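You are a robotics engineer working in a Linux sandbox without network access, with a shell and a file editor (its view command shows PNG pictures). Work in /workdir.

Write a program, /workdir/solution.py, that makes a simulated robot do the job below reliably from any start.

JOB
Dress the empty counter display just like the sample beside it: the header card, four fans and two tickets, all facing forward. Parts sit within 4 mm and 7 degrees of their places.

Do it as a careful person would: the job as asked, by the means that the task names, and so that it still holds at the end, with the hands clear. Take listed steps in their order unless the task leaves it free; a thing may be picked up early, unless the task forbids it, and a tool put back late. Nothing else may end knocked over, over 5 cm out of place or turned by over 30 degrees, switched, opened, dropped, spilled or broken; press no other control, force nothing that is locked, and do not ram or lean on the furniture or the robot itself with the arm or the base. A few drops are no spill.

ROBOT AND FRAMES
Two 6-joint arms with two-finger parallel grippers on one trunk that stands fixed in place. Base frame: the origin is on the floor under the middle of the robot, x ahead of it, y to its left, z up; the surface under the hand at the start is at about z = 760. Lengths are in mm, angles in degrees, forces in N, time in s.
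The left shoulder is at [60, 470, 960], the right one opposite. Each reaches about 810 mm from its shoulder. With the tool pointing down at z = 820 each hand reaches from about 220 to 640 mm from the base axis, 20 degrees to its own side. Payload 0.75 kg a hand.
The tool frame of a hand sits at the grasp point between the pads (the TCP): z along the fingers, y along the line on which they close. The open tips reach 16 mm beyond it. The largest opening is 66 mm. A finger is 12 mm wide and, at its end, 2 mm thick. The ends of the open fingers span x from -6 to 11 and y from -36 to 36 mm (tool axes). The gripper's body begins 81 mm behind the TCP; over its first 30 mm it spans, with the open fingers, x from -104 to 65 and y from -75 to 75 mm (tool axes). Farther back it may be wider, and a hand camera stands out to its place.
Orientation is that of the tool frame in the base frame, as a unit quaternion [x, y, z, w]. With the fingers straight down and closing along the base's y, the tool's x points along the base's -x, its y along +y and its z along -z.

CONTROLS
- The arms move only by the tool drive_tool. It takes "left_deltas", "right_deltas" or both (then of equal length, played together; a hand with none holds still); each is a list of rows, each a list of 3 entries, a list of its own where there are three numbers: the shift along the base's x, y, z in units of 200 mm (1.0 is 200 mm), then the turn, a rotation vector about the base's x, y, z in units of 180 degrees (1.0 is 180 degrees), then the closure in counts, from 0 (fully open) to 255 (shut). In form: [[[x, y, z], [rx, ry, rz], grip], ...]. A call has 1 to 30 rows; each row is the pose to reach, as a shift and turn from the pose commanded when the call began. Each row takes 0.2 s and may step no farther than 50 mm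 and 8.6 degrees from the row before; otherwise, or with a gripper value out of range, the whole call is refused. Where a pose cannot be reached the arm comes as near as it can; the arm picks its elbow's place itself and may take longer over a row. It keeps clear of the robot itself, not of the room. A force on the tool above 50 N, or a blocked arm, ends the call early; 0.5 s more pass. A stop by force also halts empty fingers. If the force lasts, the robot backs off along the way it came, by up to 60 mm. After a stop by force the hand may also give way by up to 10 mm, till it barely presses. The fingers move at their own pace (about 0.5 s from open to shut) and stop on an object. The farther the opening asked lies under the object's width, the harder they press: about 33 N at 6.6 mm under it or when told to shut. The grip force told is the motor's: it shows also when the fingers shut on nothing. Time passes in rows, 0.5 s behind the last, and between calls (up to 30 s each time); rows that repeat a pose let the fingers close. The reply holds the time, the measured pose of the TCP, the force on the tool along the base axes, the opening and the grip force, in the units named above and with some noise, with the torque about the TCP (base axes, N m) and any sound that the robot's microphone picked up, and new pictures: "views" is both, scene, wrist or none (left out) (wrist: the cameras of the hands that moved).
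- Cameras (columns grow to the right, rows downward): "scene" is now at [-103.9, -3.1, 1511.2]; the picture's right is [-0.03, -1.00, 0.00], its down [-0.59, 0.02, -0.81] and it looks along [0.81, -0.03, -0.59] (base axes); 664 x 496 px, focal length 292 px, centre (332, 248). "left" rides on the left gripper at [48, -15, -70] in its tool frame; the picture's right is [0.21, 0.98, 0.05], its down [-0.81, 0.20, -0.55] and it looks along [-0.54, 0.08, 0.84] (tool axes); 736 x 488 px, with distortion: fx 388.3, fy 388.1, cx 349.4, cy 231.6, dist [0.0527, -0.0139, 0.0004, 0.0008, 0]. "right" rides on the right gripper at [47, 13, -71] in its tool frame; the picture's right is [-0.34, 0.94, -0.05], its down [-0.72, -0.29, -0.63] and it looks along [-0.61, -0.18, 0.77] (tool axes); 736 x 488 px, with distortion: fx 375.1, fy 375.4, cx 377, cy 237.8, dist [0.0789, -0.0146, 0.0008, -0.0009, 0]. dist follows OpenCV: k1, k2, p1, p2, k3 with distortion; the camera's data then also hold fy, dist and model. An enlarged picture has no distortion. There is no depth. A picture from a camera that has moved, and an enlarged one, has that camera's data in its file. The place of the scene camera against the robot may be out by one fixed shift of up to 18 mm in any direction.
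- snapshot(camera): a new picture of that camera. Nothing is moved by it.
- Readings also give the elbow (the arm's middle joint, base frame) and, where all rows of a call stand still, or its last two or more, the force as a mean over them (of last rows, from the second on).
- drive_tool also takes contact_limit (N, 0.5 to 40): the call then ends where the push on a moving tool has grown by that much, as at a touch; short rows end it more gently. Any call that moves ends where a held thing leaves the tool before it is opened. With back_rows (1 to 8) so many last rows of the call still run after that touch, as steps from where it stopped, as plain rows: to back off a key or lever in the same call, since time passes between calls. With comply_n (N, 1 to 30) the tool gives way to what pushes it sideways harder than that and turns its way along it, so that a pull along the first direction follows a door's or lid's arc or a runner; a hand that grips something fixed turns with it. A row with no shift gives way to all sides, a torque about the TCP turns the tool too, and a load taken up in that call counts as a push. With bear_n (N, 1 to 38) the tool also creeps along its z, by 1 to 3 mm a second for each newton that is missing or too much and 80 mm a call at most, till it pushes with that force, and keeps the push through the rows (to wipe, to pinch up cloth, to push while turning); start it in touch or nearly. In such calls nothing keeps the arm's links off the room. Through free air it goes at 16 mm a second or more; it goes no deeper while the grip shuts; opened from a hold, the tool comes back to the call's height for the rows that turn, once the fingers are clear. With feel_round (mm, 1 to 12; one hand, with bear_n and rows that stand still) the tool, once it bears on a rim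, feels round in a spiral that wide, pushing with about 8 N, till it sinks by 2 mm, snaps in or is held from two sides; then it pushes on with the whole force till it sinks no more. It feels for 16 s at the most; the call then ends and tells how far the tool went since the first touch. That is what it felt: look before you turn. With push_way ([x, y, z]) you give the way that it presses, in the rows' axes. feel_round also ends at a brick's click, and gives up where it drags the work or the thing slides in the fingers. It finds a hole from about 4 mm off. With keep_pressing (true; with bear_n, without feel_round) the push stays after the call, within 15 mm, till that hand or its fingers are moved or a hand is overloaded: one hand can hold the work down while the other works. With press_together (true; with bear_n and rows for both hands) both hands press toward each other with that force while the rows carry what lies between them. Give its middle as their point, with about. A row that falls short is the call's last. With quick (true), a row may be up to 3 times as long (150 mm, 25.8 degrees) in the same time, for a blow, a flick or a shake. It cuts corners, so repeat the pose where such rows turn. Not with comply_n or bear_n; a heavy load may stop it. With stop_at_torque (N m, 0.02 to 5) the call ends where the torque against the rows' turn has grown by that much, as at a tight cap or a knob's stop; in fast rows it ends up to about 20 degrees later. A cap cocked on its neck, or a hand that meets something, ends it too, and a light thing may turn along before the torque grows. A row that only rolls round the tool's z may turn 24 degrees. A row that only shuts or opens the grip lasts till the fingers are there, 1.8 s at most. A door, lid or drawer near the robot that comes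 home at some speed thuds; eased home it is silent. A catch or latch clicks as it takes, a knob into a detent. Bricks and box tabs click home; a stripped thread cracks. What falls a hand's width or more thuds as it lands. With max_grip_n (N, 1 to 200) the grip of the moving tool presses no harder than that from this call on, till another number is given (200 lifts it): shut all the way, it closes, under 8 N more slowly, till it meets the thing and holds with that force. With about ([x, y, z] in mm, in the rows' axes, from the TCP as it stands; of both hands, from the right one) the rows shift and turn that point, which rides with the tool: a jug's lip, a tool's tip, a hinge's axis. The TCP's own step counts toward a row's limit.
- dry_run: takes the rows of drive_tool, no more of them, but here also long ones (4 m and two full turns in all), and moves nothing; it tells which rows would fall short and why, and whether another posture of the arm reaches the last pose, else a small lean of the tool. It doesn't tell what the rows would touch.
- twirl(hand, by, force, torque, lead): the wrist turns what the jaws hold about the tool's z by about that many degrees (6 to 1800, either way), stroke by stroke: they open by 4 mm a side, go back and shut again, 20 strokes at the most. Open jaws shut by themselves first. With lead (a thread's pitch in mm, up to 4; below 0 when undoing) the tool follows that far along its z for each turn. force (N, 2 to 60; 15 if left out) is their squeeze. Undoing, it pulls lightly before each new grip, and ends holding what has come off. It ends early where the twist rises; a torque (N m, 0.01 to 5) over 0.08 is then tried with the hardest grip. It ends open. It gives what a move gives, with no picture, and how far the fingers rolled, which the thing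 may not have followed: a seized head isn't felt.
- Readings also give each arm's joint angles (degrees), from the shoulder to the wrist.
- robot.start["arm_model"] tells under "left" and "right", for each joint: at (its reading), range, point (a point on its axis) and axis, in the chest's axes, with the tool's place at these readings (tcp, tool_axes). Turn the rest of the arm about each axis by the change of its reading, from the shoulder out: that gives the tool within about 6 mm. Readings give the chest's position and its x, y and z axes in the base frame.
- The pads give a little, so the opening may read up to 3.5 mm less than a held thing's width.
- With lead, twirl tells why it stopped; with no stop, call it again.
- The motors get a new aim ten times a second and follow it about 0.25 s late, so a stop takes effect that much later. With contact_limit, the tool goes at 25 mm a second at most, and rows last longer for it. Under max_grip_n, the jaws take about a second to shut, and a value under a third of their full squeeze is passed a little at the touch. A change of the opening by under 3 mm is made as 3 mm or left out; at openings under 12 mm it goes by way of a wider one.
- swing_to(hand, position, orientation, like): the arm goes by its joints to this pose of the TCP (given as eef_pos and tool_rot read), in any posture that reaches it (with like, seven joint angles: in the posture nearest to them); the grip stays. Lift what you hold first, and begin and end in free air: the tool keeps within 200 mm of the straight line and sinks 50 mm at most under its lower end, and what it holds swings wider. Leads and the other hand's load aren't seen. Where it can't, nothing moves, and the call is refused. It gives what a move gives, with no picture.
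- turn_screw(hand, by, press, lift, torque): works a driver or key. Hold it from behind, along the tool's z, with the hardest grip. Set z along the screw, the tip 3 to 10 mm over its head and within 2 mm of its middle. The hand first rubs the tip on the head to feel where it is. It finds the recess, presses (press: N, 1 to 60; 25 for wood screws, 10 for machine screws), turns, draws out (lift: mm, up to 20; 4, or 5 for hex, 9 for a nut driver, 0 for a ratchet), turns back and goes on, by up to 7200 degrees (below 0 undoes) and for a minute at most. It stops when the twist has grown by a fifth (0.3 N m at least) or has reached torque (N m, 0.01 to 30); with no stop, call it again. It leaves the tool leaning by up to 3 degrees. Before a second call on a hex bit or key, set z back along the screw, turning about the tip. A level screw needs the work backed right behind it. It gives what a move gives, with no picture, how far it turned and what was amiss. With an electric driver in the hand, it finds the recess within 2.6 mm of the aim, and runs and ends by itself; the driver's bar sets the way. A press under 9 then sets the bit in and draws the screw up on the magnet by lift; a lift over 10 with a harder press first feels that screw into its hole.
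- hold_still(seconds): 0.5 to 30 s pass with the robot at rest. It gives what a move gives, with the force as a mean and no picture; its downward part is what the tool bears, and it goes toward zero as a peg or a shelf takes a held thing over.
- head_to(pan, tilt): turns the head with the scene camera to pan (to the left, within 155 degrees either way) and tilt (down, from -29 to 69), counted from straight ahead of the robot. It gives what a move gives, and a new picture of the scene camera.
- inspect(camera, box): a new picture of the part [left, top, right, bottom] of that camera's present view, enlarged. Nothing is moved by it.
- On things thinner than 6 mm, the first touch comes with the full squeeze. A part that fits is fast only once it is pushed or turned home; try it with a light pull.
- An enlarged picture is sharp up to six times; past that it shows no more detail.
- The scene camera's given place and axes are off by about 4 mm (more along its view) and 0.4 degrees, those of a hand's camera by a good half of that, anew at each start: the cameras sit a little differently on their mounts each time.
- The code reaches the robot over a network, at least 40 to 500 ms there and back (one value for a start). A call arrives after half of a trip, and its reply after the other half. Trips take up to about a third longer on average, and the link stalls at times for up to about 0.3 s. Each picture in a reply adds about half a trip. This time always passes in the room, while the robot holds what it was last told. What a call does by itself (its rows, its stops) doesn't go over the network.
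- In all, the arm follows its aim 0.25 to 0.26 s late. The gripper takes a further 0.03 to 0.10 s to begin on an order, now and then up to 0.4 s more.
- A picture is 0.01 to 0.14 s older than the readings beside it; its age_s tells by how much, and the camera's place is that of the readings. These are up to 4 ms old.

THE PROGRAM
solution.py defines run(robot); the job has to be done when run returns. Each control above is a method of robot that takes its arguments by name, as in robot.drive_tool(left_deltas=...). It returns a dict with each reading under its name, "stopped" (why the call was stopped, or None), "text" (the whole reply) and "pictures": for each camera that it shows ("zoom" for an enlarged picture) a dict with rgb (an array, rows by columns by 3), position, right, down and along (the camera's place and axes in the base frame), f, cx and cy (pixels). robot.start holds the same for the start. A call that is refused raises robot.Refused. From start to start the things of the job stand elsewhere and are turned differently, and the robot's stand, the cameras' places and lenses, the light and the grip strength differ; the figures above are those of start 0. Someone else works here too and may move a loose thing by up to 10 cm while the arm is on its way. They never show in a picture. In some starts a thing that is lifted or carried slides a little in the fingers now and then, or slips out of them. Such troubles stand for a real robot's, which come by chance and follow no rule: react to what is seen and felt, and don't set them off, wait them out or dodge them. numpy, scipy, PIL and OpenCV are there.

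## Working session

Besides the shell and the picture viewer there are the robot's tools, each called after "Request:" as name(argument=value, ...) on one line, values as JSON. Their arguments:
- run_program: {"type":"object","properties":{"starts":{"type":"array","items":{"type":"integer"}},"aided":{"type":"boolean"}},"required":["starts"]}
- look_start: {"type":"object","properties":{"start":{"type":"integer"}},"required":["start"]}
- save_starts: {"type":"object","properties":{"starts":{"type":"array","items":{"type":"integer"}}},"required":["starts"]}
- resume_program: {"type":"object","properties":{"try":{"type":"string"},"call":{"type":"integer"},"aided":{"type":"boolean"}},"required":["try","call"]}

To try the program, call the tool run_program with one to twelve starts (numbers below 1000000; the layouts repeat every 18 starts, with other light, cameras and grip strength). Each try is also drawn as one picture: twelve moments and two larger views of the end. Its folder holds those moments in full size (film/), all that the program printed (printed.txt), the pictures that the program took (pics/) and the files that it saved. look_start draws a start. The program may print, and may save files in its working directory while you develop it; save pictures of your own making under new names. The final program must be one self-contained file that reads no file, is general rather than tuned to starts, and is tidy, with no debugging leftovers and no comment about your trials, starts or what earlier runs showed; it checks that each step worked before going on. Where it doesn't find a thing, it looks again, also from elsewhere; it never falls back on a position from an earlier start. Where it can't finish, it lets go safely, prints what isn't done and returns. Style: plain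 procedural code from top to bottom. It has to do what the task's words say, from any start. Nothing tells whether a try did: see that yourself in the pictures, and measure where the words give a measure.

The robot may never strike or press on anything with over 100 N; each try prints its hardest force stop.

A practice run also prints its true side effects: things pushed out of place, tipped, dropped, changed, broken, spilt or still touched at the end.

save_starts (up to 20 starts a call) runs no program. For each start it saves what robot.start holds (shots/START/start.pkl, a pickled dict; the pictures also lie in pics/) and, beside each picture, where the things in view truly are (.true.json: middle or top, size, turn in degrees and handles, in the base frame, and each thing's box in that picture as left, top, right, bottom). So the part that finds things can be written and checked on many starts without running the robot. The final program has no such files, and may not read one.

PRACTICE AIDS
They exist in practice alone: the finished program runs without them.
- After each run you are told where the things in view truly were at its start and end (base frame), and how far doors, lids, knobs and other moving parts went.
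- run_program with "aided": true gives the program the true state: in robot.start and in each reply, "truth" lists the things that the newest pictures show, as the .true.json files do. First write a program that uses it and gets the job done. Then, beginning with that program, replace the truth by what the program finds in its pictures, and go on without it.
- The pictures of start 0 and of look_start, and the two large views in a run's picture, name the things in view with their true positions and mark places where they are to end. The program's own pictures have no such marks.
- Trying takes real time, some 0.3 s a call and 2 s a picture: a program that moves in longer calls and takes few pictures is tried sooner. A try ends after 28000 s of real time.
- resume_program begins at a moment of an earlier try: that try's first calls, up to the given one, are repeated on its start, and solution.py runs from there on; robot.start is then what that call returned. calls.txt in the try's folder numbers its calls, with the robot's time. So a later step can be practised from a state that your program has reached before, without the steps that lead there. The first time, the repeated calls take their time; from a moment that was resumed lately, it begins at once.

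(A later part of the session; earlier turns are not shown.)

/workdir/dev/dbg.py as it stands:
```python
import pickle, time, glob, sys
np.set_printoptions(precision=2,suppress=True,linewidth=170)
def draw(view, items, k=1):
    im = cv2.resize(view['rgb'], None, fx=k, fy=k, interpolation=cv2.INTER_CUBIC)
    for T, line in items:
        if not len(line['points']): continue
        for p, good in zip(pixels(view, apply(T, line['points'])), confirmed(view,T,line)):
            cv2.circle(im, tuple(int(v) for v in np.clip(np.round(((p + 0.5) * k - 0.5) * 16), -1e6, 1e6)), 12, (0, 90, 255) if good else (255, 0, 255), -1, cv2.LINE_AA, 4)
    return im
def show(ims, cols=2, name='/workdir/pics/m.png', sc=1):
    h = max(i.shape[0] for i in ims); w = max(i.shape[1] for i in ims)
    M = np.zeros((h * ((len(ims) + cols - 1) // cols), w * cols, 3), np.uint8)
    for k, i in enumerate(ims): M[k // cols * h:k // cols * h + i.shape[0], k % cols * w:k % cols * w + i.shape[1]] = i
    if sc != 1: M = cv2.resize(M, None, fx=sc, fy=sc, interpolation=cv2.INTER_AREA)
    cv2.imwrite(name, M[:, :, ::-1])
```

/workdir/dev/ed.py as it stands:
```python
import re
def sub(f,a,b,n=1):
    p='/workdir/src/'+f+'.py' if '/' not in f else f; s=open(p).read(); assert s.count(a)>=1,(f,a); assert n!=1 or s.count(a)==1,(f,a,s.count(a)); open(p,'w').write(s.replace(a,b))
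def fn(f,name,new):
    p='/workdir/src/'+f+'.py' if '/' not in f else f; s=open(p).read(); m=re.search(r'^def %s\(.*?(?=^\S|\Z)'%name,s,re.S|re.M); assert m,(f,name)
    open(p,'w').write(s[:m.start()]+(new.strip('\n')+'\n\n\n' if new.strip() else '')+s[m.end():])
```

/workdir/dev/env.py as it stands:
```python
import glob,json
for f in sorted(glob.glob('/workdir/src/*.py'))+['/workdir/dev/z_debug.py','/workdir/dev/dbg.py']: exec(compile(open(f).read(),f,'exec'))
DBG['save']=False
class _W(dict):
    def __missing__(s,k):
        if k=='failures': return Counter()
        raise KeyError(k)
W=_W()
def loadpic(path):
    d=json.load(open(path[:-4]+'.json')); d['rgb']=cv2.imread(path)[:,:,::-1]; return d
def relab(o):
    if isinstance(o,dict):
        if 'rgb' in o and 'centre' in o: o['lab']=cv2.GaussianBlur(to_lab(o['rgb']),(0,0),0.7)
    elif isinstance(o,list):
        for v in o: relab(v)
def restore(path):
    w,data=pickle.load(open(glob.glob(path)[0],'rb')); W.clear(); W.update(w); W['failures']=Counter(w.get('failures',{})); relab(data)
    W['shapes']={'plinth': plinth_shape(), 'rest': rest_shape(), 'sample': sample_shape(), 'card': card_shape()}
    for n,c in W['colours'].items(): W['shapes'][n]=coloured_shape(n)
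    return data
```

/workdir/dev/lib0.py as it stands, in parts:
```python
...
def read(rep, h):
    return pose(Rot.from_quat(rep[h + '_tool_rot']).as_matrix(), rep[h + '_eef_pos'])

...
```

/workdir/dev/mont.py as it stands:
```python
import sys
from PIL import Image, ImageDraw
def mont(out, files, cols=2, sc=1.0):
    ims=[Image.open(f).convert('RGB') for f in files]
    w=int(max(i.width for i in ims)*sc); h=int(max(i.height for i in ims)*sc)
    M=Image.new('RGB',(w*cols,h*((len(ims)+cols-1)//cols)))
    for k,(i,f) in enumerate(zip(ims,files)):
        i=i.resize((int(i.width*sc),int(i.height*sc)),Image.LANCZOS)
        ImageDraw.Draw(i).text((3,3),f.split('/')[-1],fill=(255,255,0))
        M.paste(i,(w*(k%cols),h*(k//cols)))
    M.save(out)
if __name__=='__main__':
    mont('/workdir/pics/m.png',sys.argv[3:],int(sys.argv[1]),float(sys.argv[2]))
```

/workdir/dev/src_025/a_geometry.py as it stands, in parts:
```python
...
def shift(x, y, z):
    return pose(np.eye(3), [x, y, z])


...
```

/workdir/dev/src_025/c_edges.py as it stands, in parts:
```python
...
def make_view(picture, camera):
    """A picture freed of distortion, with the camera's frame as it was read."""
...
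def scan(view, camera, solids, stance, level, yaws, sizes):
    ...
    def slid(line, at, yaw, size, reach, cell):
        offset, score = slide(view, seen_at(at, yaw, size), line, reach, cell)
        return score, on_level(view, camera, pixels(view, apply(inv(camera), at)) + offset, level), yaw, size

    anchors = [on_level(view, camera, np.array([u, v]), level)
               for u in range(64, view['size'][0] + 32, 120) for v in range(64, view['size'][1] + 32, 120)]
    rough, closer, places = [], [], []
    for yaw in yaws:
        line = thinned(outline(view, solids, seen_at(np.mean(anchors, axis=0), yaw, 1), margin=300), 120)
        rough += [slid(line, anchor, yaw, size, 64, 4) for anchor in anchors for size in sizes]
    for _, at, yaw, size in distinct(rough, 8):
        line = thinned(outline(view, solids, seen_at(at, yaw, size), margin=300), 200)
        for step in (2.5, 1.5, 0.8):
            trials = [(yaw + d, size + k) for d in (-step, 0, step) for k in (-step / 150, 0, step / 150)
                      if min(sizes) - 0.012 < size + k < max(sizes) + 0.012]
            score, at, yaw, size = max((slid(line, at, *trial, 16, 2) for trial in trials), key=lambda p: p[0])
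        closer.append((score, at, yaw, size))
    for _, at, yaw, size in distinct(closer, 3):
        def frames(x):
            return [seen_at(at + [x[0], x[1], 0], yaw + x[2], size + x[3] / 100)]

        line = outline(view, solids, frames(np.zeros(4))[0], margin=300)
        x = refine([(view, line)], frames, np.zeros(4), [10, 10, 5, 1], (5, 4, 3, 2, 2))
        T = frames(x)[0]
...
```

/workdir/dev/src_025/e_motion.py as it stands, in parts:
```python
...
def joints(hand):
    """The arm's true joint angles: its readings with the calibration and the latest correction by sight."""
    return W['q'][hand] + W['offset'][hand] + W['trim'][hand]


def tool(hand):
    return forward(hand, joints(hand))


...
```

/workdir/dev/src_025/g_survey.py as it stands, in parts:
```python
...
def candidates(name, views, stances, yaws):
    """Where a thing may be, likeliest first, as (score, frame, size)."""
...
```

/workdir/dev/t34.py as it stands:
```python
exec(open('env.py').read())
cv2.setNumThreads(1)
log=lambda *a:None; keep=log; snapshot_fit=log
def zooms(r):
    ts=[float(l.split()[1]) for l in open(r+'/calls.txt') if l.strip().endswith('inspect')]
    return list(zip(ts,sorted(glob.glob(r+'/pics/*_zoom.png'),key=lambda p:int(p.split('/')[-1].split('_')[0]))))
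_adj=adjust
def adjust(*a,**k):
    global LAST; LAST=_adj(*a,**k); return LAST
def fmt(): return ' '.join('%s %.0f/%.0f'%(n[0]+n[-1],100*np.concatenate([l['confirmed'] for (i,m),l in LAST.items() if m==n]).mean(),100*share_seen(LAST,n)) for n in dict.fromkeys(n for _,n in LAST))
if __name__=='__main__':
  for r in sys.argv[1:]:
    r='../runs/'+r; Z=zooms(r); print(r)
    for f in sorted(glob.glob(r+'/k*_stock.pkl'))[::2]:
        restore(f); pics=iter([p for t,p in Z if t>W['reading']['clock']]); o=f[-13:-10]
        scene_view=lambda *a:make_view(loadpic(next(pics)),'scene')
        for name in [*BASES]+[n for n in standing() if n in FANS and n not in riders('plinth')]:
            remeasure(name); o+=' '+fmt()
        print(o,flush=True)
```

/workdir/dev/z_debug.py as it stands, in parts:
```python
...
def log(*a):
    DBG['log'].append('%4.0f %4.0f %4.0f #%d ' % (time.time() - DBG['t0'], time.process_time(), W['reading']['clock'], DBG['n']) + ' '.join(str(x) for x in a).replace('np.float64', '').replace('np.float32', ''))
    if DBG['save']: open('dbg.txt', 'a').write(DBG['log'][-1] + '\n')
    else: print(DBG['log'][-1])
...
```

View /workdir/pics/m.png

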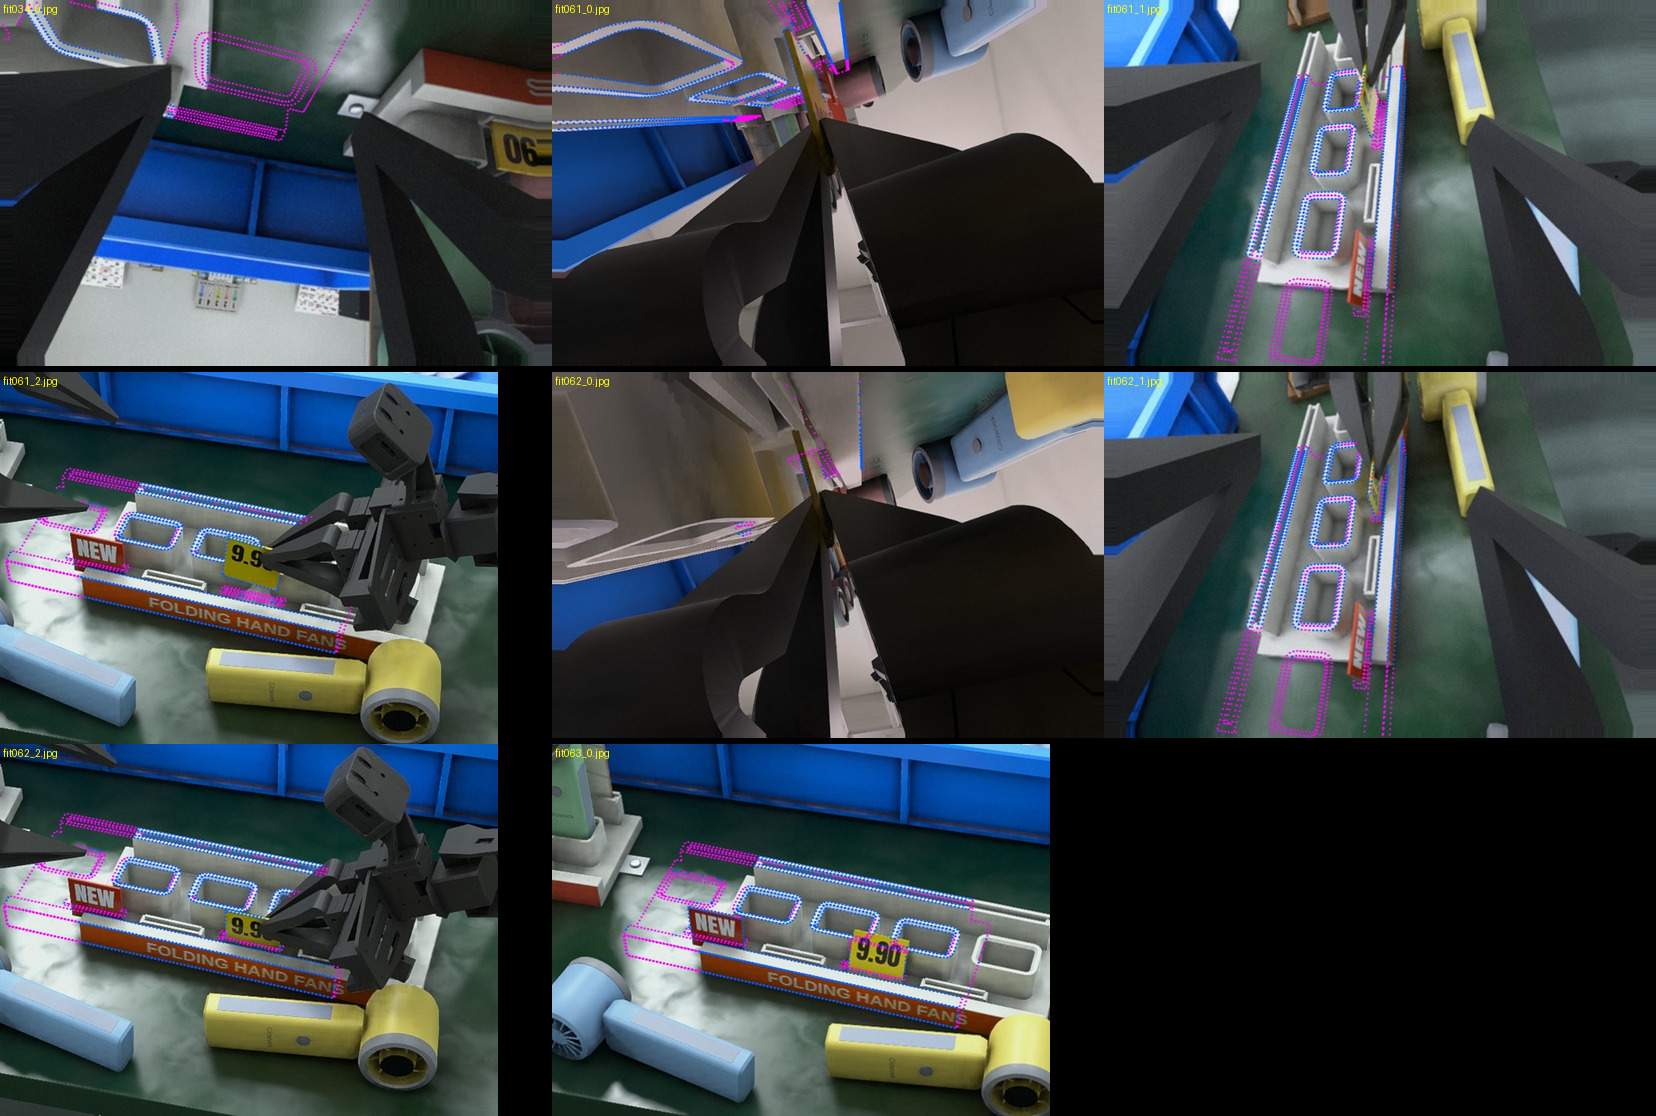

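```bash
cd /workdir/dev && cat > t46.py <<'EOF'
import glob,re,collections,numpy as np,sys
S=collections.defaultdict(list)
for f in sorted(glob.glob('/workdir/runs/%s/dbg.txt'%sys.argv[1])):
    if '026_start158' in f: continue
    L=open(f).read().split('\n')
    for i,l in enumerate(L):
        if '  fit' not in l: continue
        ctx='stock' if ' near ' in L[i-1] and int(l.split('#')[1].split()[0])>11 else 'watch' if ' watch ' in L[i+1] else 'look' if ' before ' in L[i+1] else 'hold' if ' hold ' in L[i+1] else None
        if not ctx: continue
        t=l.split('|')[1].split()
        for n,v in zip(t[::2],t[1::2]): S[ctx,n[0]+('@'+t[0][0] if ctx=='stock' and n!=t[0] else '')].append((float(v),f.split('/')[-2][-3:]+l.split()[3]))
for k in sorted(S):
    v=sorted(S[k]); print(k,len(v),np.quantile([a for a,_ in v],[0.01,0.03,0.1,0.5]).round(2),' '.join('%.2f:%s'%x for x in v[:5]))
EOF
python3 t46.py '02[456]_start*'; cd ..; for s in 146 147 151; do dev/sb 026_start$s 6 1 | cut -c1-190; done; head -12 runs/026_start146/dbg.txt
```

```text
('hold', 'c') 48 [0.63 0.69 0.81 0.9 ] 0.59:132#63 0.68:121#71 0.71:121#74 0.75:148#73 0.80:132#64
('hold', 'f') 227 [0.33 0.41 0.56 0.69] 0.25:151#64 0.27:146#121 0.33:125#85 0.34:127#94 0.36:125#77
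('hold', 't') 78 [0.74 0.78 0.83 0.97] 0.69:116#31 0.76:113#39 0.77:148#20 0.80:116#28 0.80:151#32
('look', 'c') 68 [0.5  0.6  0.85 0.96] 0.49:116#118 0.50:123#83 0.60:133#91 0.62:123#82 0.77:123#90
('look', 'f') 317 [0.41 0.46 0.53 0.71] 0.37:146#120 0.37:147#117 0.38:144#118 0.41:125#84 0.43:132#112
('look', 'p') 16 [0.75 0.75 0.76 0.79] 0.75:151#18 0.76:116#18 0.76:144#66 0.78:116#17 0.78:144#17
('look', 'r') 112 [0.2  0.24 0.41 0.6 ] 0.18:148#64 0.20:118#66 0.21:148#63 0.23:118#67 0.26:144#41
('look', 't') 116 [0.5  0.59 0.66 0.9 ] 0.47:133#41 0.49:151#30 0.57:133#42 0.59:125#38 0.60:127#30
('stock', 'c') 2 [0.13 0.15 0.2  0.54] 0.12:116#121 0.97:116#122
('stock', 'c@p') 68 [0.84 0.84 0.89 0.99] 0.84:124#104 0.84:124#112 0.84:124#125 0.87:125#110 0.88:116#147
('stock', 'c@r') 108 [0.84 0.84 0.85 0.93] 0.09:116#120 0.84:144#129 0.84:144#91 0.84:151#101 0.84:151#53
('stock', 'f') 454 [0.32 0.65 0.68 0.79] 0.21:148#58 0.23:123#64 0.29:120#73 0.29:120#74 0.31:123#65
('stock', 'f@p') 255 [0.41 0.45 0.56 0.78] 0.37:147#127 0.39:147#109 0.40:133#110 0.41:147#101 0.41:151#113
('stock', 'p') 159 [0.71 0.75 0.79 0.88] 0.71:147#101 0.71:147#109 0.71:147#127 0.73:120#120 0.75:127#98
('stock', 'r') 177 [0.56 0.58 0.6  0.75] 0.55:135#152 0.56:135#111 0.56:135#132 0.56:135#80 0.56:135#96
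('stock', 't@p') 286 [0.59 0.59 0.64 0.97] 0.52:116#147 0.58:125#110 0.58:125#129 0.59:116#130 0.59:123#127
('stock', 't@r') 68 [0.67 0.68 0.94 1.  ] 0.65:113#28 0.68:116#12 0.68:116#20 0.75:113#12 0.82:123#12
('watch', 'c') 57 [0.87 0.87 0.9  0.95] 0.86:124#52 0.87:116#129 0.87:124#53 0.88:124#54 0.89:121#77
('watch', 'f') 296 [0.41 0.42 0.47 0.65] 0.36:137#68 0.39:147#126 0.40:147#122 0.41:125#86 0.41:125#88
('watch', 'p') 464 [0.62 0.67 0.71 0.8 ] 0.52:113#41 0.56:113#42 0.57:113#40 0.61:147#125 0.61:147#126
('watch', 't') 111 [0.75 0.77 0.82 0.91] 0.75:120#22 0.75:125#41 0.75:132#43 0.76:133#49 0.78:124#38
 707 #88 at [-0.22 -0.36 -1.36 -0.04 -0.06 0.1 ]
 709 #88 shut 22.8 23.4
 711 #88 fit r/f1 0.70(527) s/f1 0.82(289) | f1 0.74
 711 #89 hold right fan 1 22.8 [-0.13 0.31 0.51 -0.05 0.06 0.21]
 711 #89 PASS fan 1 2.6 A77/40^ B95/-20^
 715 #89 STOP stopped in row 6 (right hand): the held thing left the tool; the commanded pose is now the measured one []
 715 #89 SETBACK stopped in row 6 (right hand): the held thing left the tool; the commanded pose is now the measured one
 726 #89 fit | ph 0.87 f3 0.60 f4 0.78 cd 1.00 t1 0.95 t2 0.61
 726 #90 fit s/rt 0.67(681) | rt 0.65
 726 #91 MISSING ['fan 1']
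 726 #91 find fan 1 1.05 [316.85 -293.28 787.87] 0.983
--
 747 #95 at [0.61 -1.08 -0.49 0.1 0.38 -0.07]
 748 #95 shut 22.8 23.4
 751 #95 fit r/f1 0.60(284) s/f1 0.72(259) | f1 0.65
 751 #96 hold right fan 1 22.8 [-0.08 0.57 0.19 -0.12 0.16 -0.33]
 751 #96 PASS fan 1 3.6 A77/40v B95/-20^
 754 #96 STOP stopped in row 5 (right hand): the held thing left the tool; the commanded pose is now the measured one []
 754 #96 SETBACK stopped in row 5 (right hand): the held thing left the tool; the commanded pose is now the measured one
 763 #96 fit | ph 0.82 f3 0.62 f4 0.79 cd 1.00 t1 0.83 t2 0.97
 763 #97 fit s/rt 0.65(736) | rt 0.57
 763 #98 MISSING ['fan 1']
 763 #98 find fan 1 1.01 [317.28 -280.39 787.87] 0.984
 928 #107 hold right fan 4 24.8 [0.05 0.45 0.34 -0.52 -0.67 -0.06]
 928 #107 PASS fan 4 5.9 A95/-9^ B60/20^
 936 #107 fit r/f4 0.67(107) s/f4 0.89(109) | f4 0.72
 936 #108 hold right fan 4 24.8 [-0.22 0.06 0.05 0.16 -0.36 -0.19]
 946 #108 fit l/f4 0.86(241) | f4 0.69
 946 #109 before [1.02 4.86 -11.02 -0.07 0.54 -0.2 ]
 951 #109 SETBACK the left hand is held up
 969 #109 fit | ph 0.71 f1 0.76 f2 0.39 f3 0.73 cd 0.98 t1 0.59 t2 1.00
 969 #110 MISSING ['fan 2']
 969 #110 fit s/f2 0.55(382) | f2 0.44
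--
1117 #126 line [0.77 1.02 36.25 0.03 0.07 -0.09]
1124 #126 in [0.33 -0.26 17.68 0.08 -0. 0.11]
1124 #126 fit r/ph 0.38(98) r/f4 0.16(236) l/ph 0.80(725) l/f4 0.59(148) s/ph 0.84(1058) s/f4 0.62(285) | ph 0.61 f4 0.39
1124 #127 watch [2.13 -0.24 17.69 0.18 -0.5 -0.02] [-0.18 0.01 -0.56 -0.12 -0.37 -0.1 ]
1129 #127 down [0.99 -0.21 0.85 0.23 -0.06 -0.02]
1148 #127 fit | ph 0.71 f1 0.77 f2 0.37 f3 0.63 f4 0.72 cd 1.00 t1 0.59 t2 0.94
1148 #128 MISSING ['fan 2']
1148 #128 fit s/f2 0.57(381) | f2 0.46
 488 #63 fit l/f4 0.53(317) | f4 0.48
 488 #64 before [-0.53 2.04 -0.92 -0.64 -0.2 -0.76]
 491 #64 at [0.09 1.3 -0.33 -0.27 0.19 -0.28]
 493 #64 shut 38.0 38.5
 507 #64 fit l/f4 0.27(454) s/f4 0.64(349) | f4 0.25
 507 #65 hold left fan 4 38.0 [-3.8 -0.59 4.55 1.63 -0.49 0.02]
 507 #65 SETBACK the fan 4 has slipped
 515 #65 fit s/ph 0.98(1884) s/t1 0.96(54) s/t2 1.00(62) | ph 0.96 t1 0.96 t2 1.00
  38   16   15 #0 find plinth 0.28 [ 502.2  -150.69  760.  ] 1.009
  41   17   15 #0 find plinth 0.28 [ 502.19 -150.69  760.  ] 1.009
  44   19   15 #0 find plinth 0.28 [ 502.22 -150.7   760.  ] 1.009
  81   34   15 #0 find plinth 0.66 [510.27 -81.75 760.  ] 1.007
  98   41   15 #0 find sample 0.42 [572.88 297.4  760.  ] 1.004
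 107   44   15 #0 find fan 1 1.04 [ 338.24 -322.37  780.45] 1.014
 116   48   15 #0 find fan 2 1.02 [397.55 183.4  780.07] 1.006
 122   51   15 #0 find fan 3 0.99 [417.01 125.26 780.08] 1.006
 129   53   15 #0 find fan 4 0.97 [ 395.61 -272.18  780.28] 1.01
 138   57   15 #0 find card 0.4 [ 566.7  -399.31  769.77] 1.009
 139   58   15 #0 near rest 0.42
 139   58   15 #0 near ticket 1 0.5
```

```bash
cd /workdir && python3 dev/mont.py 3 0.9 runs/026_start147/fit127_0.jpg runs/026_start151/fit064_[01].jpg runs/026_start146/fit120_0.jpg runs/026_start146/fit121_[01].jpg; ls runs/026_start146/pics | head -30
```

```text
000_left.json
000_left.png
000_right.json
000_right.png
000_scene.json
000_scene.png
009_scene.json
009_scene.png
010_zoom.json
010_zoom.png
011_zoom.json
011_zoom.png
012_zoom.json
012_zoom.png
013_zoom.json
013_zoom.png
015_zoom.json
015_zoom.png
016_zoom.json
016_zoom.png
017_scene.json
017_scene.png
018_zoom.json
018_zoom.png
019_zoom.json
019_zoom.png
020_zoom.json
020_zoom.png
021_zoom.json
021_zoom.png
```

View /workdir/pics/m.png

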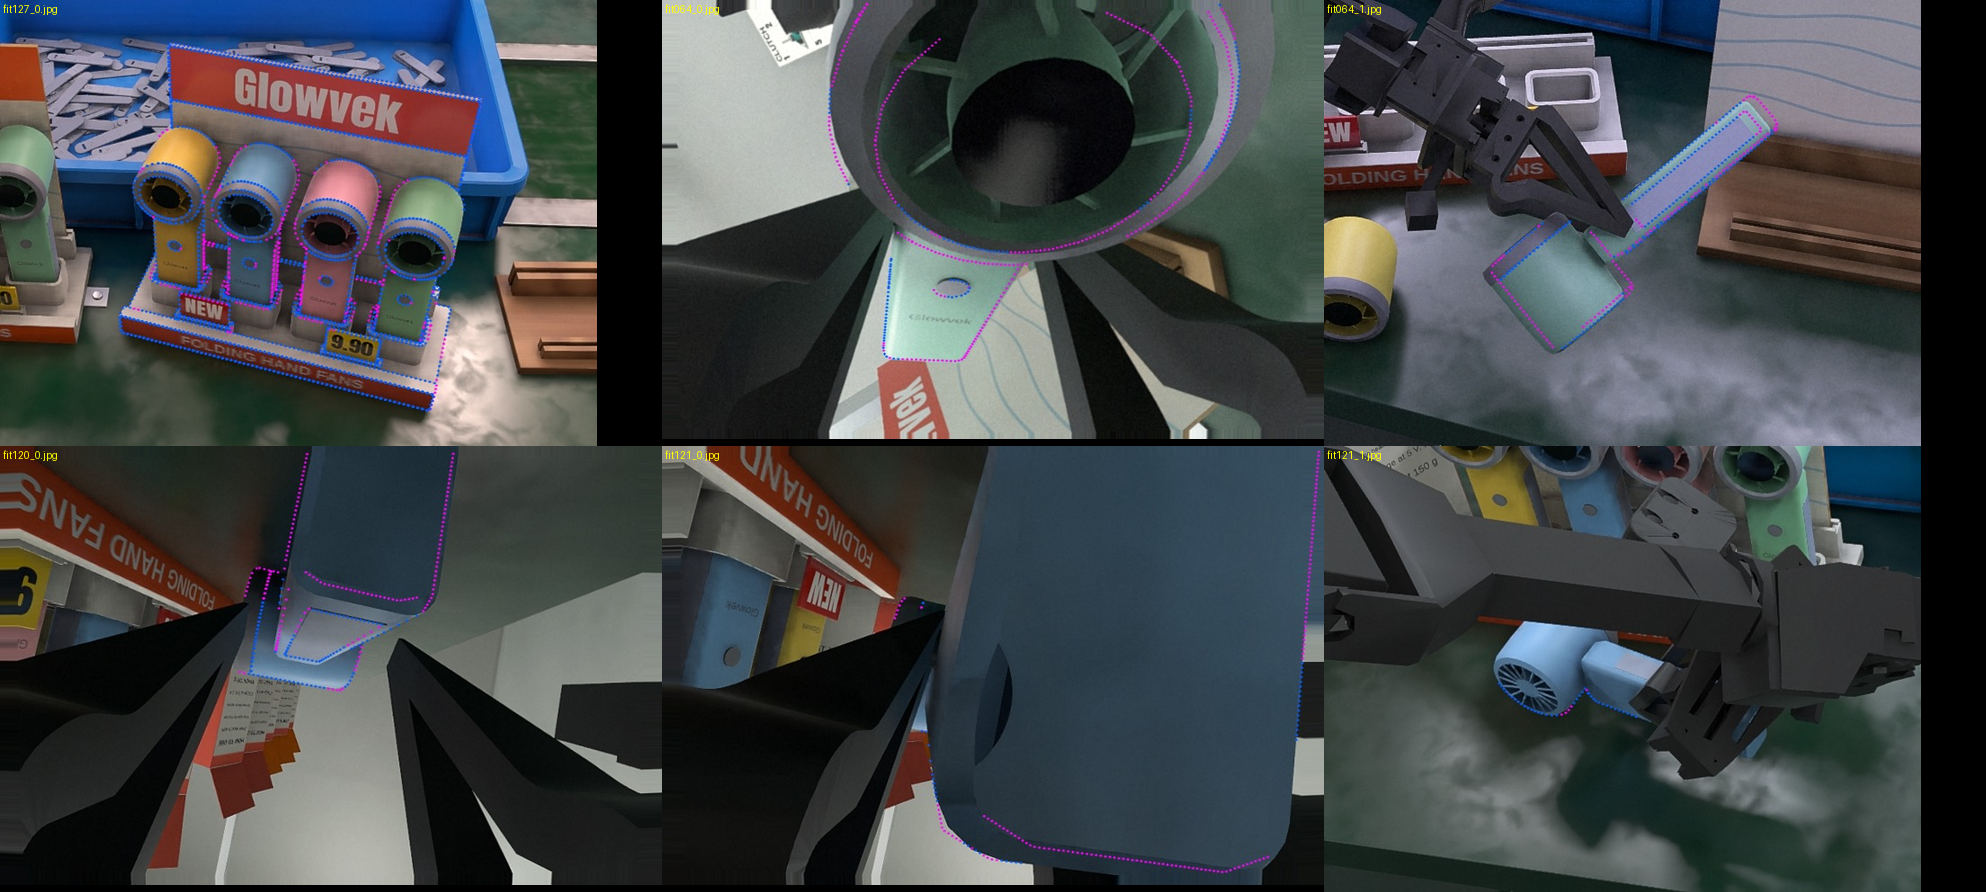

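```bash
cd /workdir && grep -E '#(88|89|95|96) ' runs/026_start146/dbg.txt | grep -E 'hold|STOP|meeting|PICK|route' | cut -c1-150; awk '($1>=655 && $1<=675)||($1>=695 && $1<=712)' runs/026_start146/trace.txt | cut -c1-200 | head -20; grep -n -i -B2 -A1 'left the tool' runs/026_start146/calls.txt | cut -c1-300; grep -E 'PICK|PASS' runs/026_start146/dbg.txt | cut -c1-100; dev/sb 022_start11 5 1 | cut -c1-150 | head -20
```

```text
 789  129  711 #89 hold right fan 1 22.8 [-0.13  0.31  0.51 -0.05  0.06  0.21]
 789  129  711 #89 meeting 2.0 [393.  58. 981.] 2.0
 792  129  715 #89 STOP stopped in row 6 (right hand): the held thing left the tool; the commanded pose is now the measured one []
 828  134  751 #96 hold right fan 1 22.8 [-0.08  0.57  0.19 -0.12  0.16 -0.33]
 828  135  751 #96 meeting 2.0 [394.  56. 981.] 1.0
 831  135  754 #96 STOP stopped in row 5 (right hand): the held thing left the tool; the commanded pose is now the measured one []
655 r step [ 0.12  0.53 -0.04  0.48 -0.13 -0.88] miss [ 0.01 -0.11  0.41  0.28  0.06 -0.2 ] mm [1.45 0.3  0.38] lead [ 0.12 -0.75 -0.15  0.17 -0.03 -0.08]
660 r step [-0.02  0.38  0.2   0.07  0.44 -0.42] miss [-0.02 -0.03  0.16 -0.4   0.14  0.14] mm [1.86 0.36 0.99] lead [ 0.13 -0.84  0.09  0.31  0.   -0.18]
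661 r step [-0.02 -0.03  0.16 -0.4   0.14  0.14] miss [-0.04  0.09 -0.08 -0.1  -0.17  0.16] mm [-0.64  0.46  0.99] lead [ 0.11 -0.87  0.19  0.11  0.07 -0.11]
668 r step [-0.04  2.41 -0.16  1.19  0.07 -2.41] miss [ 0.08  0.09 -0.09  0.18  0.05 -0.15] mm [-0.19 -0.82 -0.09] lead [ 0.09 -0.79  0.15  0.06 -0.01 -0.03]
672 r step [ 0.16  2.26 -0.09  1.79  0.01 -2.55] miss [ 0.03  0.07 -0.03  0.16 -0.08  0.11] mm [-0.47 -0.14  0.35] lead [ 0.09 -0.79  0.15  0.06 -0.01 -0.03]
702 r step [ 75.26  70.8    1.54 -24.18 -17.71 -24.24] miss [ 0.37 -0.83 -0.07 -0.31  0.11 -0.1 ] mm [-1.34 -2.47 -4.57] lead [-0.22  0.36  0.03  0.13  0.02 -0.08]
705 r step [-1.62  2.12  0.23 -1.77 -3.51  0.21] miss [-0.05 -0.11 -0.06 -0.2   0.15  0.27] mm [-0.9   0.38 -1.14] lead [ 0.   -0.34 -0.01 -0.02  0.07 -0.13]
707 r step [-2.82  1.94  4.91 -2.62 -6.83  1.66] miss [-0.03  0.05  0.24 -0.14 -0.22  0.04] mm [0.53 1.03 0.83] lead [-0.03 -0.44 -0.05 -0.12  0.15  0.  ]
711 r step [-0.   -7.01 -0.11  0.91  6.3  -3.45] miss [ 0.06  0.13 -0.16  0.05  0.13 -0.03] mm [-0.1 -0.6  0.1] lead [-0.05 -0.4   0.1  -0.19  0.04  0.02]
 226   78  160 #17 PICK ticket 1 2.4 right 12,32/-50v 2
 322   89  252 #29 PICK ticket 2 2.6 right 0,32/-10^ 3.5
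 415  101  332 #41 PICK card 1.0 right 98,100/-60v 0
 499  109  419 #53 PICK fan 3 2.9 left A78/50v 0
 514  110  443 #56 PASS fan 3 2.6 A77/50v B95/-10v
 607  117  535 #68 PICK fan 4 6.2 right A95/-10^ 0
 621  118  554 #71 PASS fan 4 6.0 A96/-10^ B60/50v
 660  120  591 #75 PASS fan 4 2.8 B60/50v A78/-20v
 774  128  693 #86 PICK fan 1 2.9 right A78/40^ 0
 789  129  711 #89 PASS fan 1 2.6 A77/40^ B95/-20^
 813  134  726 #93 PICK fan 1 3.4 right A78/40v 0
 828  135  751 #96 PASS fan 1 3.6 A77/40v B95/-20^
 848  139  763 #100 PICK fan 1 3.3 right A78/40^ 0
 864  140  788 #103 PASS fan 1 5.2 A76/40^ B95/-10^
1040  156  929 #119 PICK fan 2 5.0 left A78/50v 0
1055  157  947 #122 PASS fan 2 4.7 A78/50v B95/-10^
 274 #37 watch [1.12 -1.68 37.15 -0.15 -1.31 0.28] [-0. -0. -0.01 -0.04 -0.04 -0.04]
 278 #37 line [2.52 -0.76 31.86 -0.2 -1.53 -0.12]
 285 #37 in [-3.69 3.21 28. 0.47 1.04 -0.41]
 285 #37 fit r/cd 0.85(134) l/ph 0.85(1042) l/cd 0.95(167) s/ph 0.87(1174) s/cd 0.99(679) | cd 0.94 ph 0.84
 285 #38 watch [-5.36 2.61 29.48 0.26 1.64 -0.47] [0.02 -0. 0.01 -0.05 0.34 0.27]
 289 #38 SETBACK the card does not go into its seat
 301 #38 fit s/ph 0.98(2288) | ph 0.96
--
 602 #90 watch [-0.63 -0.8 33.24 -0.25 0.14 0.07] [0.07 0.03 -0.03 -0.03 0.11 0.04]
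 605 #90 line [-0.15 0.94 30.49 0.17 -0.07 0.2 ]
 612 #90 in [-0.37 -0.05 13.18 0.04 0.01 -0.27]
 612 #90 fit r/ph 0.45(141) r/f3 0.44(390) l/ph 0.79(956) l/f3 0.70(234) s/ph 0.82(701) | ph 0.75 f3 0.36
 612 #91 watch [0.06 -0.25 12.91 -0.15 0.1 -0.48] [-0.18 -0.06 0.15 0.15 0.04 0.14]
 612 #91 SETBACK the fan 3 is not where it was
 631 #91 fit | ph 0.88 cd 0.99 t1 1.00 t2 1.00
--
 631 #94 fit s/f2 0.90(417) | f2 0.84
 631 #95 fit s/f4 0.84(449) | f4 0.65
 631 #96 STOCK {'cd': ((1.4), (1.3)), 't1': ((0.7), (0.4)), 't2': ((1.4), (0.6))}
 652 #96 fit r/f3 0.33(444) l/ph 0.75(1046) l/f3 0.76(225) s/ph 0.83(662) | f3 0.19 ph 0.78
```

```bash
cd /workdir/dev && export OMP_NUM_THREADS=1 OPENBLAS_NUM_THREADS=1 && ls ../runs/026_start146/k08[89]* ../runs/026_start146/k09[56]*; cat > t47.py <<'EOF'
exec(open('env.py').read())
for a,b in (('088','089'),('095','096')):
    restore('../runs/026_start146/k%s_setback.pkl'%b); print('at stop', tool('right')[:3,3], np.degrees(joints('right')), 'fan', W['frames']['fan 1'][:3,3], W['frames']['fan 1'][:3,2], W['reading']['right_grip_width']); print(W['reading']['text'][:900])
    restore('../runs/026_start146/k%s_hold.pkl'%a); print('at hold', tool('right')[:3,3], np.degrees(joints('right')), 'fan', W['frames']['fan 1'][:3,3], W['frames']['fan 1'][:3,2])
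EOF
python3 t47.py
```

```text
../runs/026_start146/k088_hold.pkl
../runs/026_start146/k089_setback.pkl
../runs/026_start146/k095_hold.pkl
../runs/026_start146/k096_setback.pkl
at stop [ 362.96 -367.95  884.79] [ 44.94  20.96 115.98 -45.81  81.81 -41.5 ] fan [ 342.48 -309.29  863.48] [ 0.31 -0.92  0.26] 0.0
clock: 715.2
left_eef_pos: [190.9, 548.1, 1151.6]
left_tool_rot: [-0.242, 0.96, 0.046, 0.13]
left_ft_force: [0.3, 2.6, 2.6]
left_wrist_torque: [-0.1, 0.07, -0.09]
left_grip_width: 65.9
left_gripper_force: 0.1
left_joint angles: [-29.1, -45.5, 0.0, 109.6, -1.3, 100.0, -1.2]
left_elbow: [-89.9, 386.0, 1213.1]
right_eef_pos: [361.8, -366.3, 882.9]
right_tool_rot: [0.725, -0.516, 0.354, 0.289]
right_ft_force: [-0.6, -0.4, -0.1]
right_wrist_torque: [0.04, -0.09, 0.05]
right_grip_width: 0.0
right_gripper_force: 19.1
right_joint angles: [45.2, 21.0, 0.0, 116.1, -45.5, 81.4, -40.6]
right_elbow: [174.9, -354.0, 1219.0]
right joints allow a turn about the tool's z of: [210.0, -130.0]
chest position: [0.1, -0.1, 960.1]
chest axes: [[1.0, 0.0, 0.0], [0.0, 1.0, 0.0], [0.0, 0.0, 1.0]]
head pan, tilt: [-8.0, 56.0]
stopped in row 6 (right hand): the held thing left the tool; the commanded pose is now th
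at hold [ 316.19 -370.37  842.08] [ 40.44  22.3  117.25 -27.58  77.7  -25.84] fan [ 325.85 -305.72  833.46] [-0.15 -0.99  0.06]
at stop [ 364.34 -355.06  881.94] [ 47.94  18.5  120.16 -50.27  75.83 134.7 ] fan [ 330.28 -298.48  859.22] [ 0.5  -0.83  0.23] 0.0
clock: 754.4
left_eef_pos: [190.8, 548.2, 1151.6]
left_tool_rot: [-0.244, 0.96, 0.045, 0.13]
left_ft_force: [1.2, 0.0, 0.8]
left_wrist_torque: [0.07, 0.01, 0.07]
left_grip_width: 65.9
left_gripper_force: 0.1
left_joint angles: [-29.4, -45.5, 0.0, 109.6, -1.1, 100.0, -1.4]
left_elbow: [-90.1, 384.9, 1213.2]
right_eef_pos: [362.0, -351.9, 880.4]
right_tool_rot: [0.44, 0.78, -0.252, 0.367]
right_ft_force: [-0.8, -0.6, -0.3]
right_wrist_torque: [-0.02, -0.08, 0.07]
right_grip_width: 0.0
right_gripper_force: 13.4
right_joint angles: [48.4, 18.3, 0.0, 120.3, -49.7, 75.3, 135.8]
right_elbow: [159.9, -356.9, 1226.1]
right joints allow a turn about the tool's z of: [40.0, -310.0]
chest position: [0.1, -0.1, 960.1]
chest axes: [[1.0, 0.0, 0.0], [0.0, 1.0, 0.0], [0.0, 0.0, 1.0]]
head pan, tilt: [5.0, 48.0]
stopped in row 5 (right hand): the held thing left the tool; the commanded pose is now the me
at hold [ 325.36 -362.88  843.74] [ 44.55  19.51 121.52 -35.39  71.72 147.78] fan [ 315.46 -294.75  833.02] [ 0.14 -0.99  0.06]
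```

```bash
cd /workdir/dev && cat t14.py dbg.py | head -70; cd ..; python3 dev/mont.py 3 0.8 runs/026_start146/pics/01[0-3]_zoom.png runs/026_start146/pics/01[56]_zoom.png
```

```text
exec(open('env.py').read())
LY=pickle.load(open('lay.pkl','rb'))
class Fake:
    def __init__(s,L):
        s.start=L[0]; s.head=[r for r in L if r['tag']=='head'][0]; s.tiles=[r['pictures']['zoom'] for r in L if r['tag']=='tile']
    def head_to(s,**k): return s.head
    def inspect(s,camera,box):
        p=s.head['pictures']['scene']; k=664/(box[2]-box[0]); o=dict(p,f=p['f']*k,cx=(p['cx']-box[0])*k,cy=(p['cy']-box[1])*k); im=np.zeros((496,664,3),np.uint8)
        for t in [p]+s.tiles:
            a=o['f']/t['f']; cv2.warpAffine(np.ascontiguousarray(t['rgb']),np.array([[a,0,o['cx']-.5-a*(t['cx']-.5)],[0,a,o['cy']-.5-a*(t['cy']-.5)]]),(664,496),im,cv2.INTER_CUBIC,cv2.BORDER_TRANSPARENT)
        o['rgb']=im; return {'pictures':{'zoom':o}}
def log(*a): DBG['log'].append('%s:%.2f'%(a[1][0]+a[1][-1],a[2]))
for s in map(int,sys.argv[1:]):
    R=Fake(pickle.load(open(glob.glob(f'../runs/01[01]_start{s}/log.pkl')[0],'rb'))); wake(R); note(R.head); turn_head(5,48); DBG['log']=[]
    try: survey()
    except Setback as e: print(e)
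    tr=LY[s]['frames']; d={n:W['frames'][n][:2,3]-tr[n][:2,3] for n in W['frames']}; m=np.median(list(d.values()),0)
    print(s,' '.join(DBG['log']),'maxerr',round(max(norm(v-m) for v in d.values())),round(max(apart(W['frames'][n],tr[n])[1] for n in d)),flush=True)
import pickle, time, glob, sys
np.set_printoptions(precision=2,suppress=True,linewidth=170)
def draw(view, items, k=1):
    im = cv2.resize(view['rgb'], None, fx=k, fy=k, interpolation=cv2.INTER_CUBIC)
    for T, line in items:
        if not len(line['points']): continue
        for p, good in zip(pixels(view, apply(T, line['points'])), confirmed(view,T,line)):
            cv2.circle(im, tuple(int(v) for v in np.clip(np.round(((p + 0.5) * k - 0.5) * 16), -1e6, 1e6)), 12, (0, 90, 255) if good else (255, 0, 255), -1, cv2.LINE_AA, 4)
    return im
def show(ims, cols=2, name='/workdir/pics/m.png', sc=1):
    h = max(i.shape[0] for i in ims); w = max(i.shape[1] for i in ims)
    M = np.zeros((h * ((len(ims) + cols - 1) // cols), w * cols, 3), np.uint8)
    for k, i in enumerate(ims): M[k // cols * h:k // cols * h + i.shape[0], k % cols * w:k % cols * w + i.shape[1]] = i
    if sc != 1: M = cv2.resize(M, None, fx=sc, fy=sc, interpolation=cv2.INTER_AREA)
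    cv2.imwrite(name, M[:, :, ::-1])
```

View /workdir/pics/m.png

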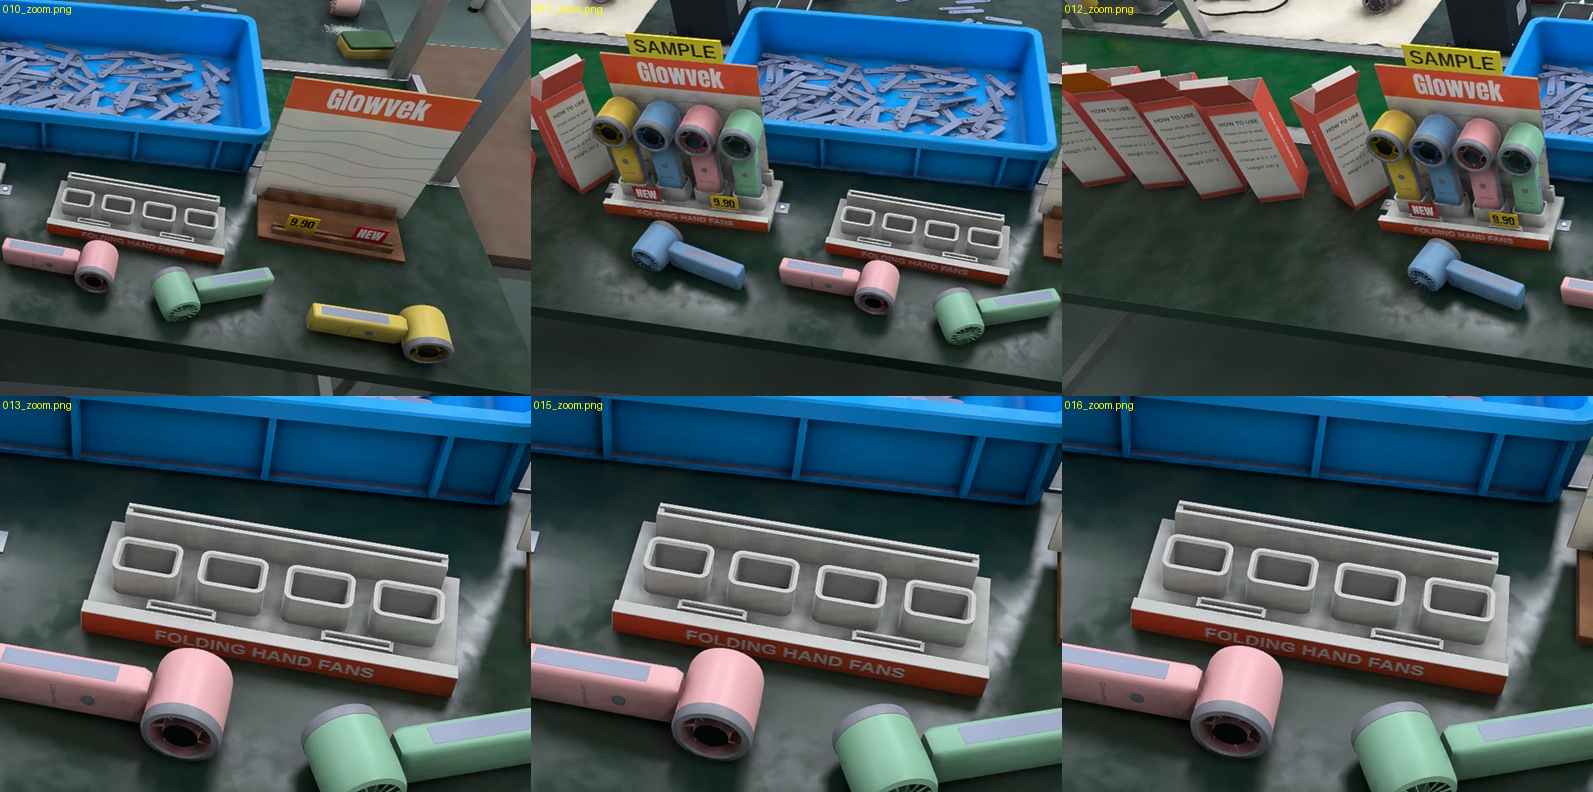

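```bash
cd /workdir/dev && export OMP_NUM_THREADS=1 OPENBLAS_NUM_THREADS=1 && cat > t48.py <<'EOF'
exec(open('env.py').read())
restore('../runs/026_start146/k017_stock.pkl'); T=W['frames']['plinth']; print(T[:3,3], W['size'], W['level'], W['mount']['scene'])
W['frames']={}; W['size']=1.0; W['level']=760.; W['mount']['scene']=np.zeros(6)
od=distinct
def distinct(p,c):
    r=od(p,c); print('distinct',[(round(float(a),2),b[:2].round(),round(y,1),round(s,3)) for a,b,y,s in r]); return r
v=make_view(loadpic('../runs/026_start146/pics/013_zoom.png'),'scene')
for c in candidates('plinth',[v],[shift(*-T[:3,3])@T],range(-6,7,2)): print(c[0],c[1][:3,3],c[2])
EOF
python3 t48.py | sed 's/np.float64//g; s/array//g'
```

```text
[494.89 -73.34 768.74] 0.9760924846117173 768.6276743799046 [-7.18  4.47 12.31 -0.03 -0.05  0.49]
distinct [(0.39, ([514., -86.]), 2, (0.95)), (0.33, ([ 503., -150.]), 0, (0.985)), (0.33, ([525., -20.]), 0, (0.95)), (0.26, ([ 512., -101.]), 0, (0.95)), (0.24, ([ 499., -177.]), 0, (0.985)), (0.23, ([ 496., -216.]), 2, (0.985)), (0.22, ([526.,  47.]), 2, (1.055)), (0.22, ([ 494., -199.]), 0, (1.02))]
distinct [(0.4, ([ 503., -149.]), 0.7, (1.006)), (0.32, ([ 493., -217.]), 1.0, (1.012)), (0.29, ([523., -19.]), 0, (0.982))]
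0.2804244182468073 [ 502.21 -150.69  760.  ] 1.0088297538723883
0.27627475222973447 [521.15 -19.08 760.  ] 1.0076714479873043
0.1623861910428031 [ 492.77 -216.53  760.  ] 1.0092081425323163
```

```bash
cd /workdir/dev && export OMP_NUM_THREADS=1 OPENBLAS_NUM_THREADS=1 && python3 - <<'EOF'
exec(open('/workdir/dev/ed.py').read())
sub('c_edges',"for step in (2.5, 1.5, 0.8):","for step in (4, 3, 2, 1.4, 0.8):")
sub('c_edges',"slid(line, at, *trial, 16, 2)","slid(line, at, *trial, 16, 4 if step > 2 else 2)")
EOF
python3 t48.py | sed 's/np.float64//g; s/array//g' | tail -4; cat t41.py; (seq 0 17 | xargs -P 3 -n 1 python3 t14.py 2>&1 | sort -n | cut -c1-150)
```

```text
distinct [(0.68, ([512., -85.]), 0.8, (1.005)), (0.43, ([521., -19.]), 0.8, (1.005)), (0.41, ([ 503., -150.]), 1.4, (1.009))]
0.6619916533193481 [511.69 -84.9  760.  ] 1.007600671022706
0.27977660277882355 [ 502.22 -150.69  760.  ] 1.0087997860302305
0.276689647877248 [521.15 -19.07 760.  ] 1.0080757774318334
exec(open('t34.py').read().split("if __name__")[0])
def log(*a):
    global TR,CH
    if a[0]=='  track': TR=a[3]
    if a[0]=='watch': CH=a[2]
for r in sys.argv[1:]:
    o=r; best=[]
    for f in sorted(glob.glob('../runs/'+r+'/k*_watch.pkl')):
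        hand,own,other,scene=d=restore(f); it=iter([own,other]); hand_view=lambda h:next(it); scene_view=lambda *a:scene
        t=time.time(); n=W['held'][hand]
        try: watch(hand)
        except Setback as e: pass
        per=[(share_seen(LAST,i,n),len(LAST.get((i,n),{'points':[]})['points']),share_seen(LAST,i,'plinth')) for i in range(3)]
        b=max(min(p[0],p[2]) for p in per[1:]); best.append(b)
        if b<0.55 or np.abs(TR).max()>1.6 or np.abs(CH).max()>1.5: print('  ',f[-14:-10],n,'tr',TR,'ch',CH[[0,2,4]],' '.join('%.2f(%d)/%.2f'%p for p in per))
    print(r,len(best),np.sort(best)[:4],'t %.1f'%(time.time()-t),flush=True)
0 ph:0.50 se:0.33 f1:0.92 f2:0.39 f3:0.65 f4:0.86 cd:0.38 rt:0.36 t1:0.39 t2:0.45 maxerr 4 1
1 ph:0.59 se:0.42 f1:0.99 f2:0.67 f3:0.78 f4:0.90 cd:0.49 rt:0.42 t1:0.46 t2:0.49 maxerr 12 1
2 ph:0.55 se:0.43 f1:0.91 f2:0.69 f3:0.66 f4:0.78 cd:0.40 rt:0.42 t1:0.42 t2:0.50 maxerr 10 1
3 ph:0.56 se:0.35 f1:1.04 f2:0.60 f3:0.79 f4:0.98 cd:0.42 rt:0.43 t1:0.49 t2:0.53 maxerr 10 2
4 ph:0.53 se:0.38 f1:0.97 f2:0.57 f3:0.72 f4:1.00 cd:0.47 rt:0.41 t1:0.41 t2:0.53 maxerr 3 2
5 ph:0.54 se:0.36 f1:0.83 f2:0.66 f3:0.76 f4:0.80 cd:0.37 rt:0.33 t1:0.31 t2:0.55 maxerr 20 1
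6 ph:0.57 se:0.40 f1:1.09 f2:0.70 f3:0.87 f4:0.92 cd:0.34 rt:0.38 t1:0.50 t2:0.58 maxerr 20 2
7 ph:0.59 se:0.35 f1:0.92 f2:0.42 f3:0.60 f4:0.85 cd:0.40 rt:0.36 t1:0.46 t2:0.55 maxerr 13 1
8 ph:0.50 se:0.39 f1:0.83 f2:0.76 f3:0.78 f4:0.74 cd:0.40 rt:0.35 t1:0.45 t2:0.53 maxerr 5 1
9 ph:0.63 se:0.42 f1:1.06 f2:0.66 f3:0.87 f4:1.01 cd:0.31 rt:0.41 t1:0.45 t2:0.51 maxerr 20 1
10 ph:0.60 se:0.37 f1:0.98 f2:0.62 f3:0.83 f4:0.93 cd:0.36 rt:0.32 t1:0.47 t2:0.52 maxerr 6 1
11 ph:0.64 se:0.39 f1:0.88 f2:0.63 f3:0.72 f4:0.77 cd:0.33 rt:0.25 t1:0.43 t2:0.43 maxerr 11 1
12 ph:0.64 se:0.38 f1:1.01 f2:0.60 f3:0.61 f4:0.82 cd:0.38 rt:0.34 t1:0.45 t2:0.51 maxerr 17 1
13 ph:0.54 se:0.44 f1:0.91 f2:0.76 f3:0.91 f4:0.80 cd:0.46 rt:0.40 t1:0.41 t2:0.49 maxerr 10 1
14 ph:0.52 se:0.31 f1:0.93 f2:0.44 f3:0.75 f4:1.01 cd:0.44 rt:0.39 t1:0.43 t2:0.47 maxerr 13 2
15 ph:0.66 se:0.39 f1:0.89 f2:0.66 f3:0.66 f4:0.78 cd:0.40 rt:0.34 t1:0.38 t2:0.49 maxerr 3 1
16 ph:0.62 se:0.41 f1:1.05 f2:0.67 f3:0.84 f4:0.87 cd:0.43 rt:0.39 t1:0.45 t2:0.52 maxerr 5 1
17 ph:0.63 se:0.45 f1:0.90 f2:0.64 f3:0.74 f4:0.89 cd:0.47 rt:0.37 t1:0.44 t2:0.54 maxerr 5 2
```

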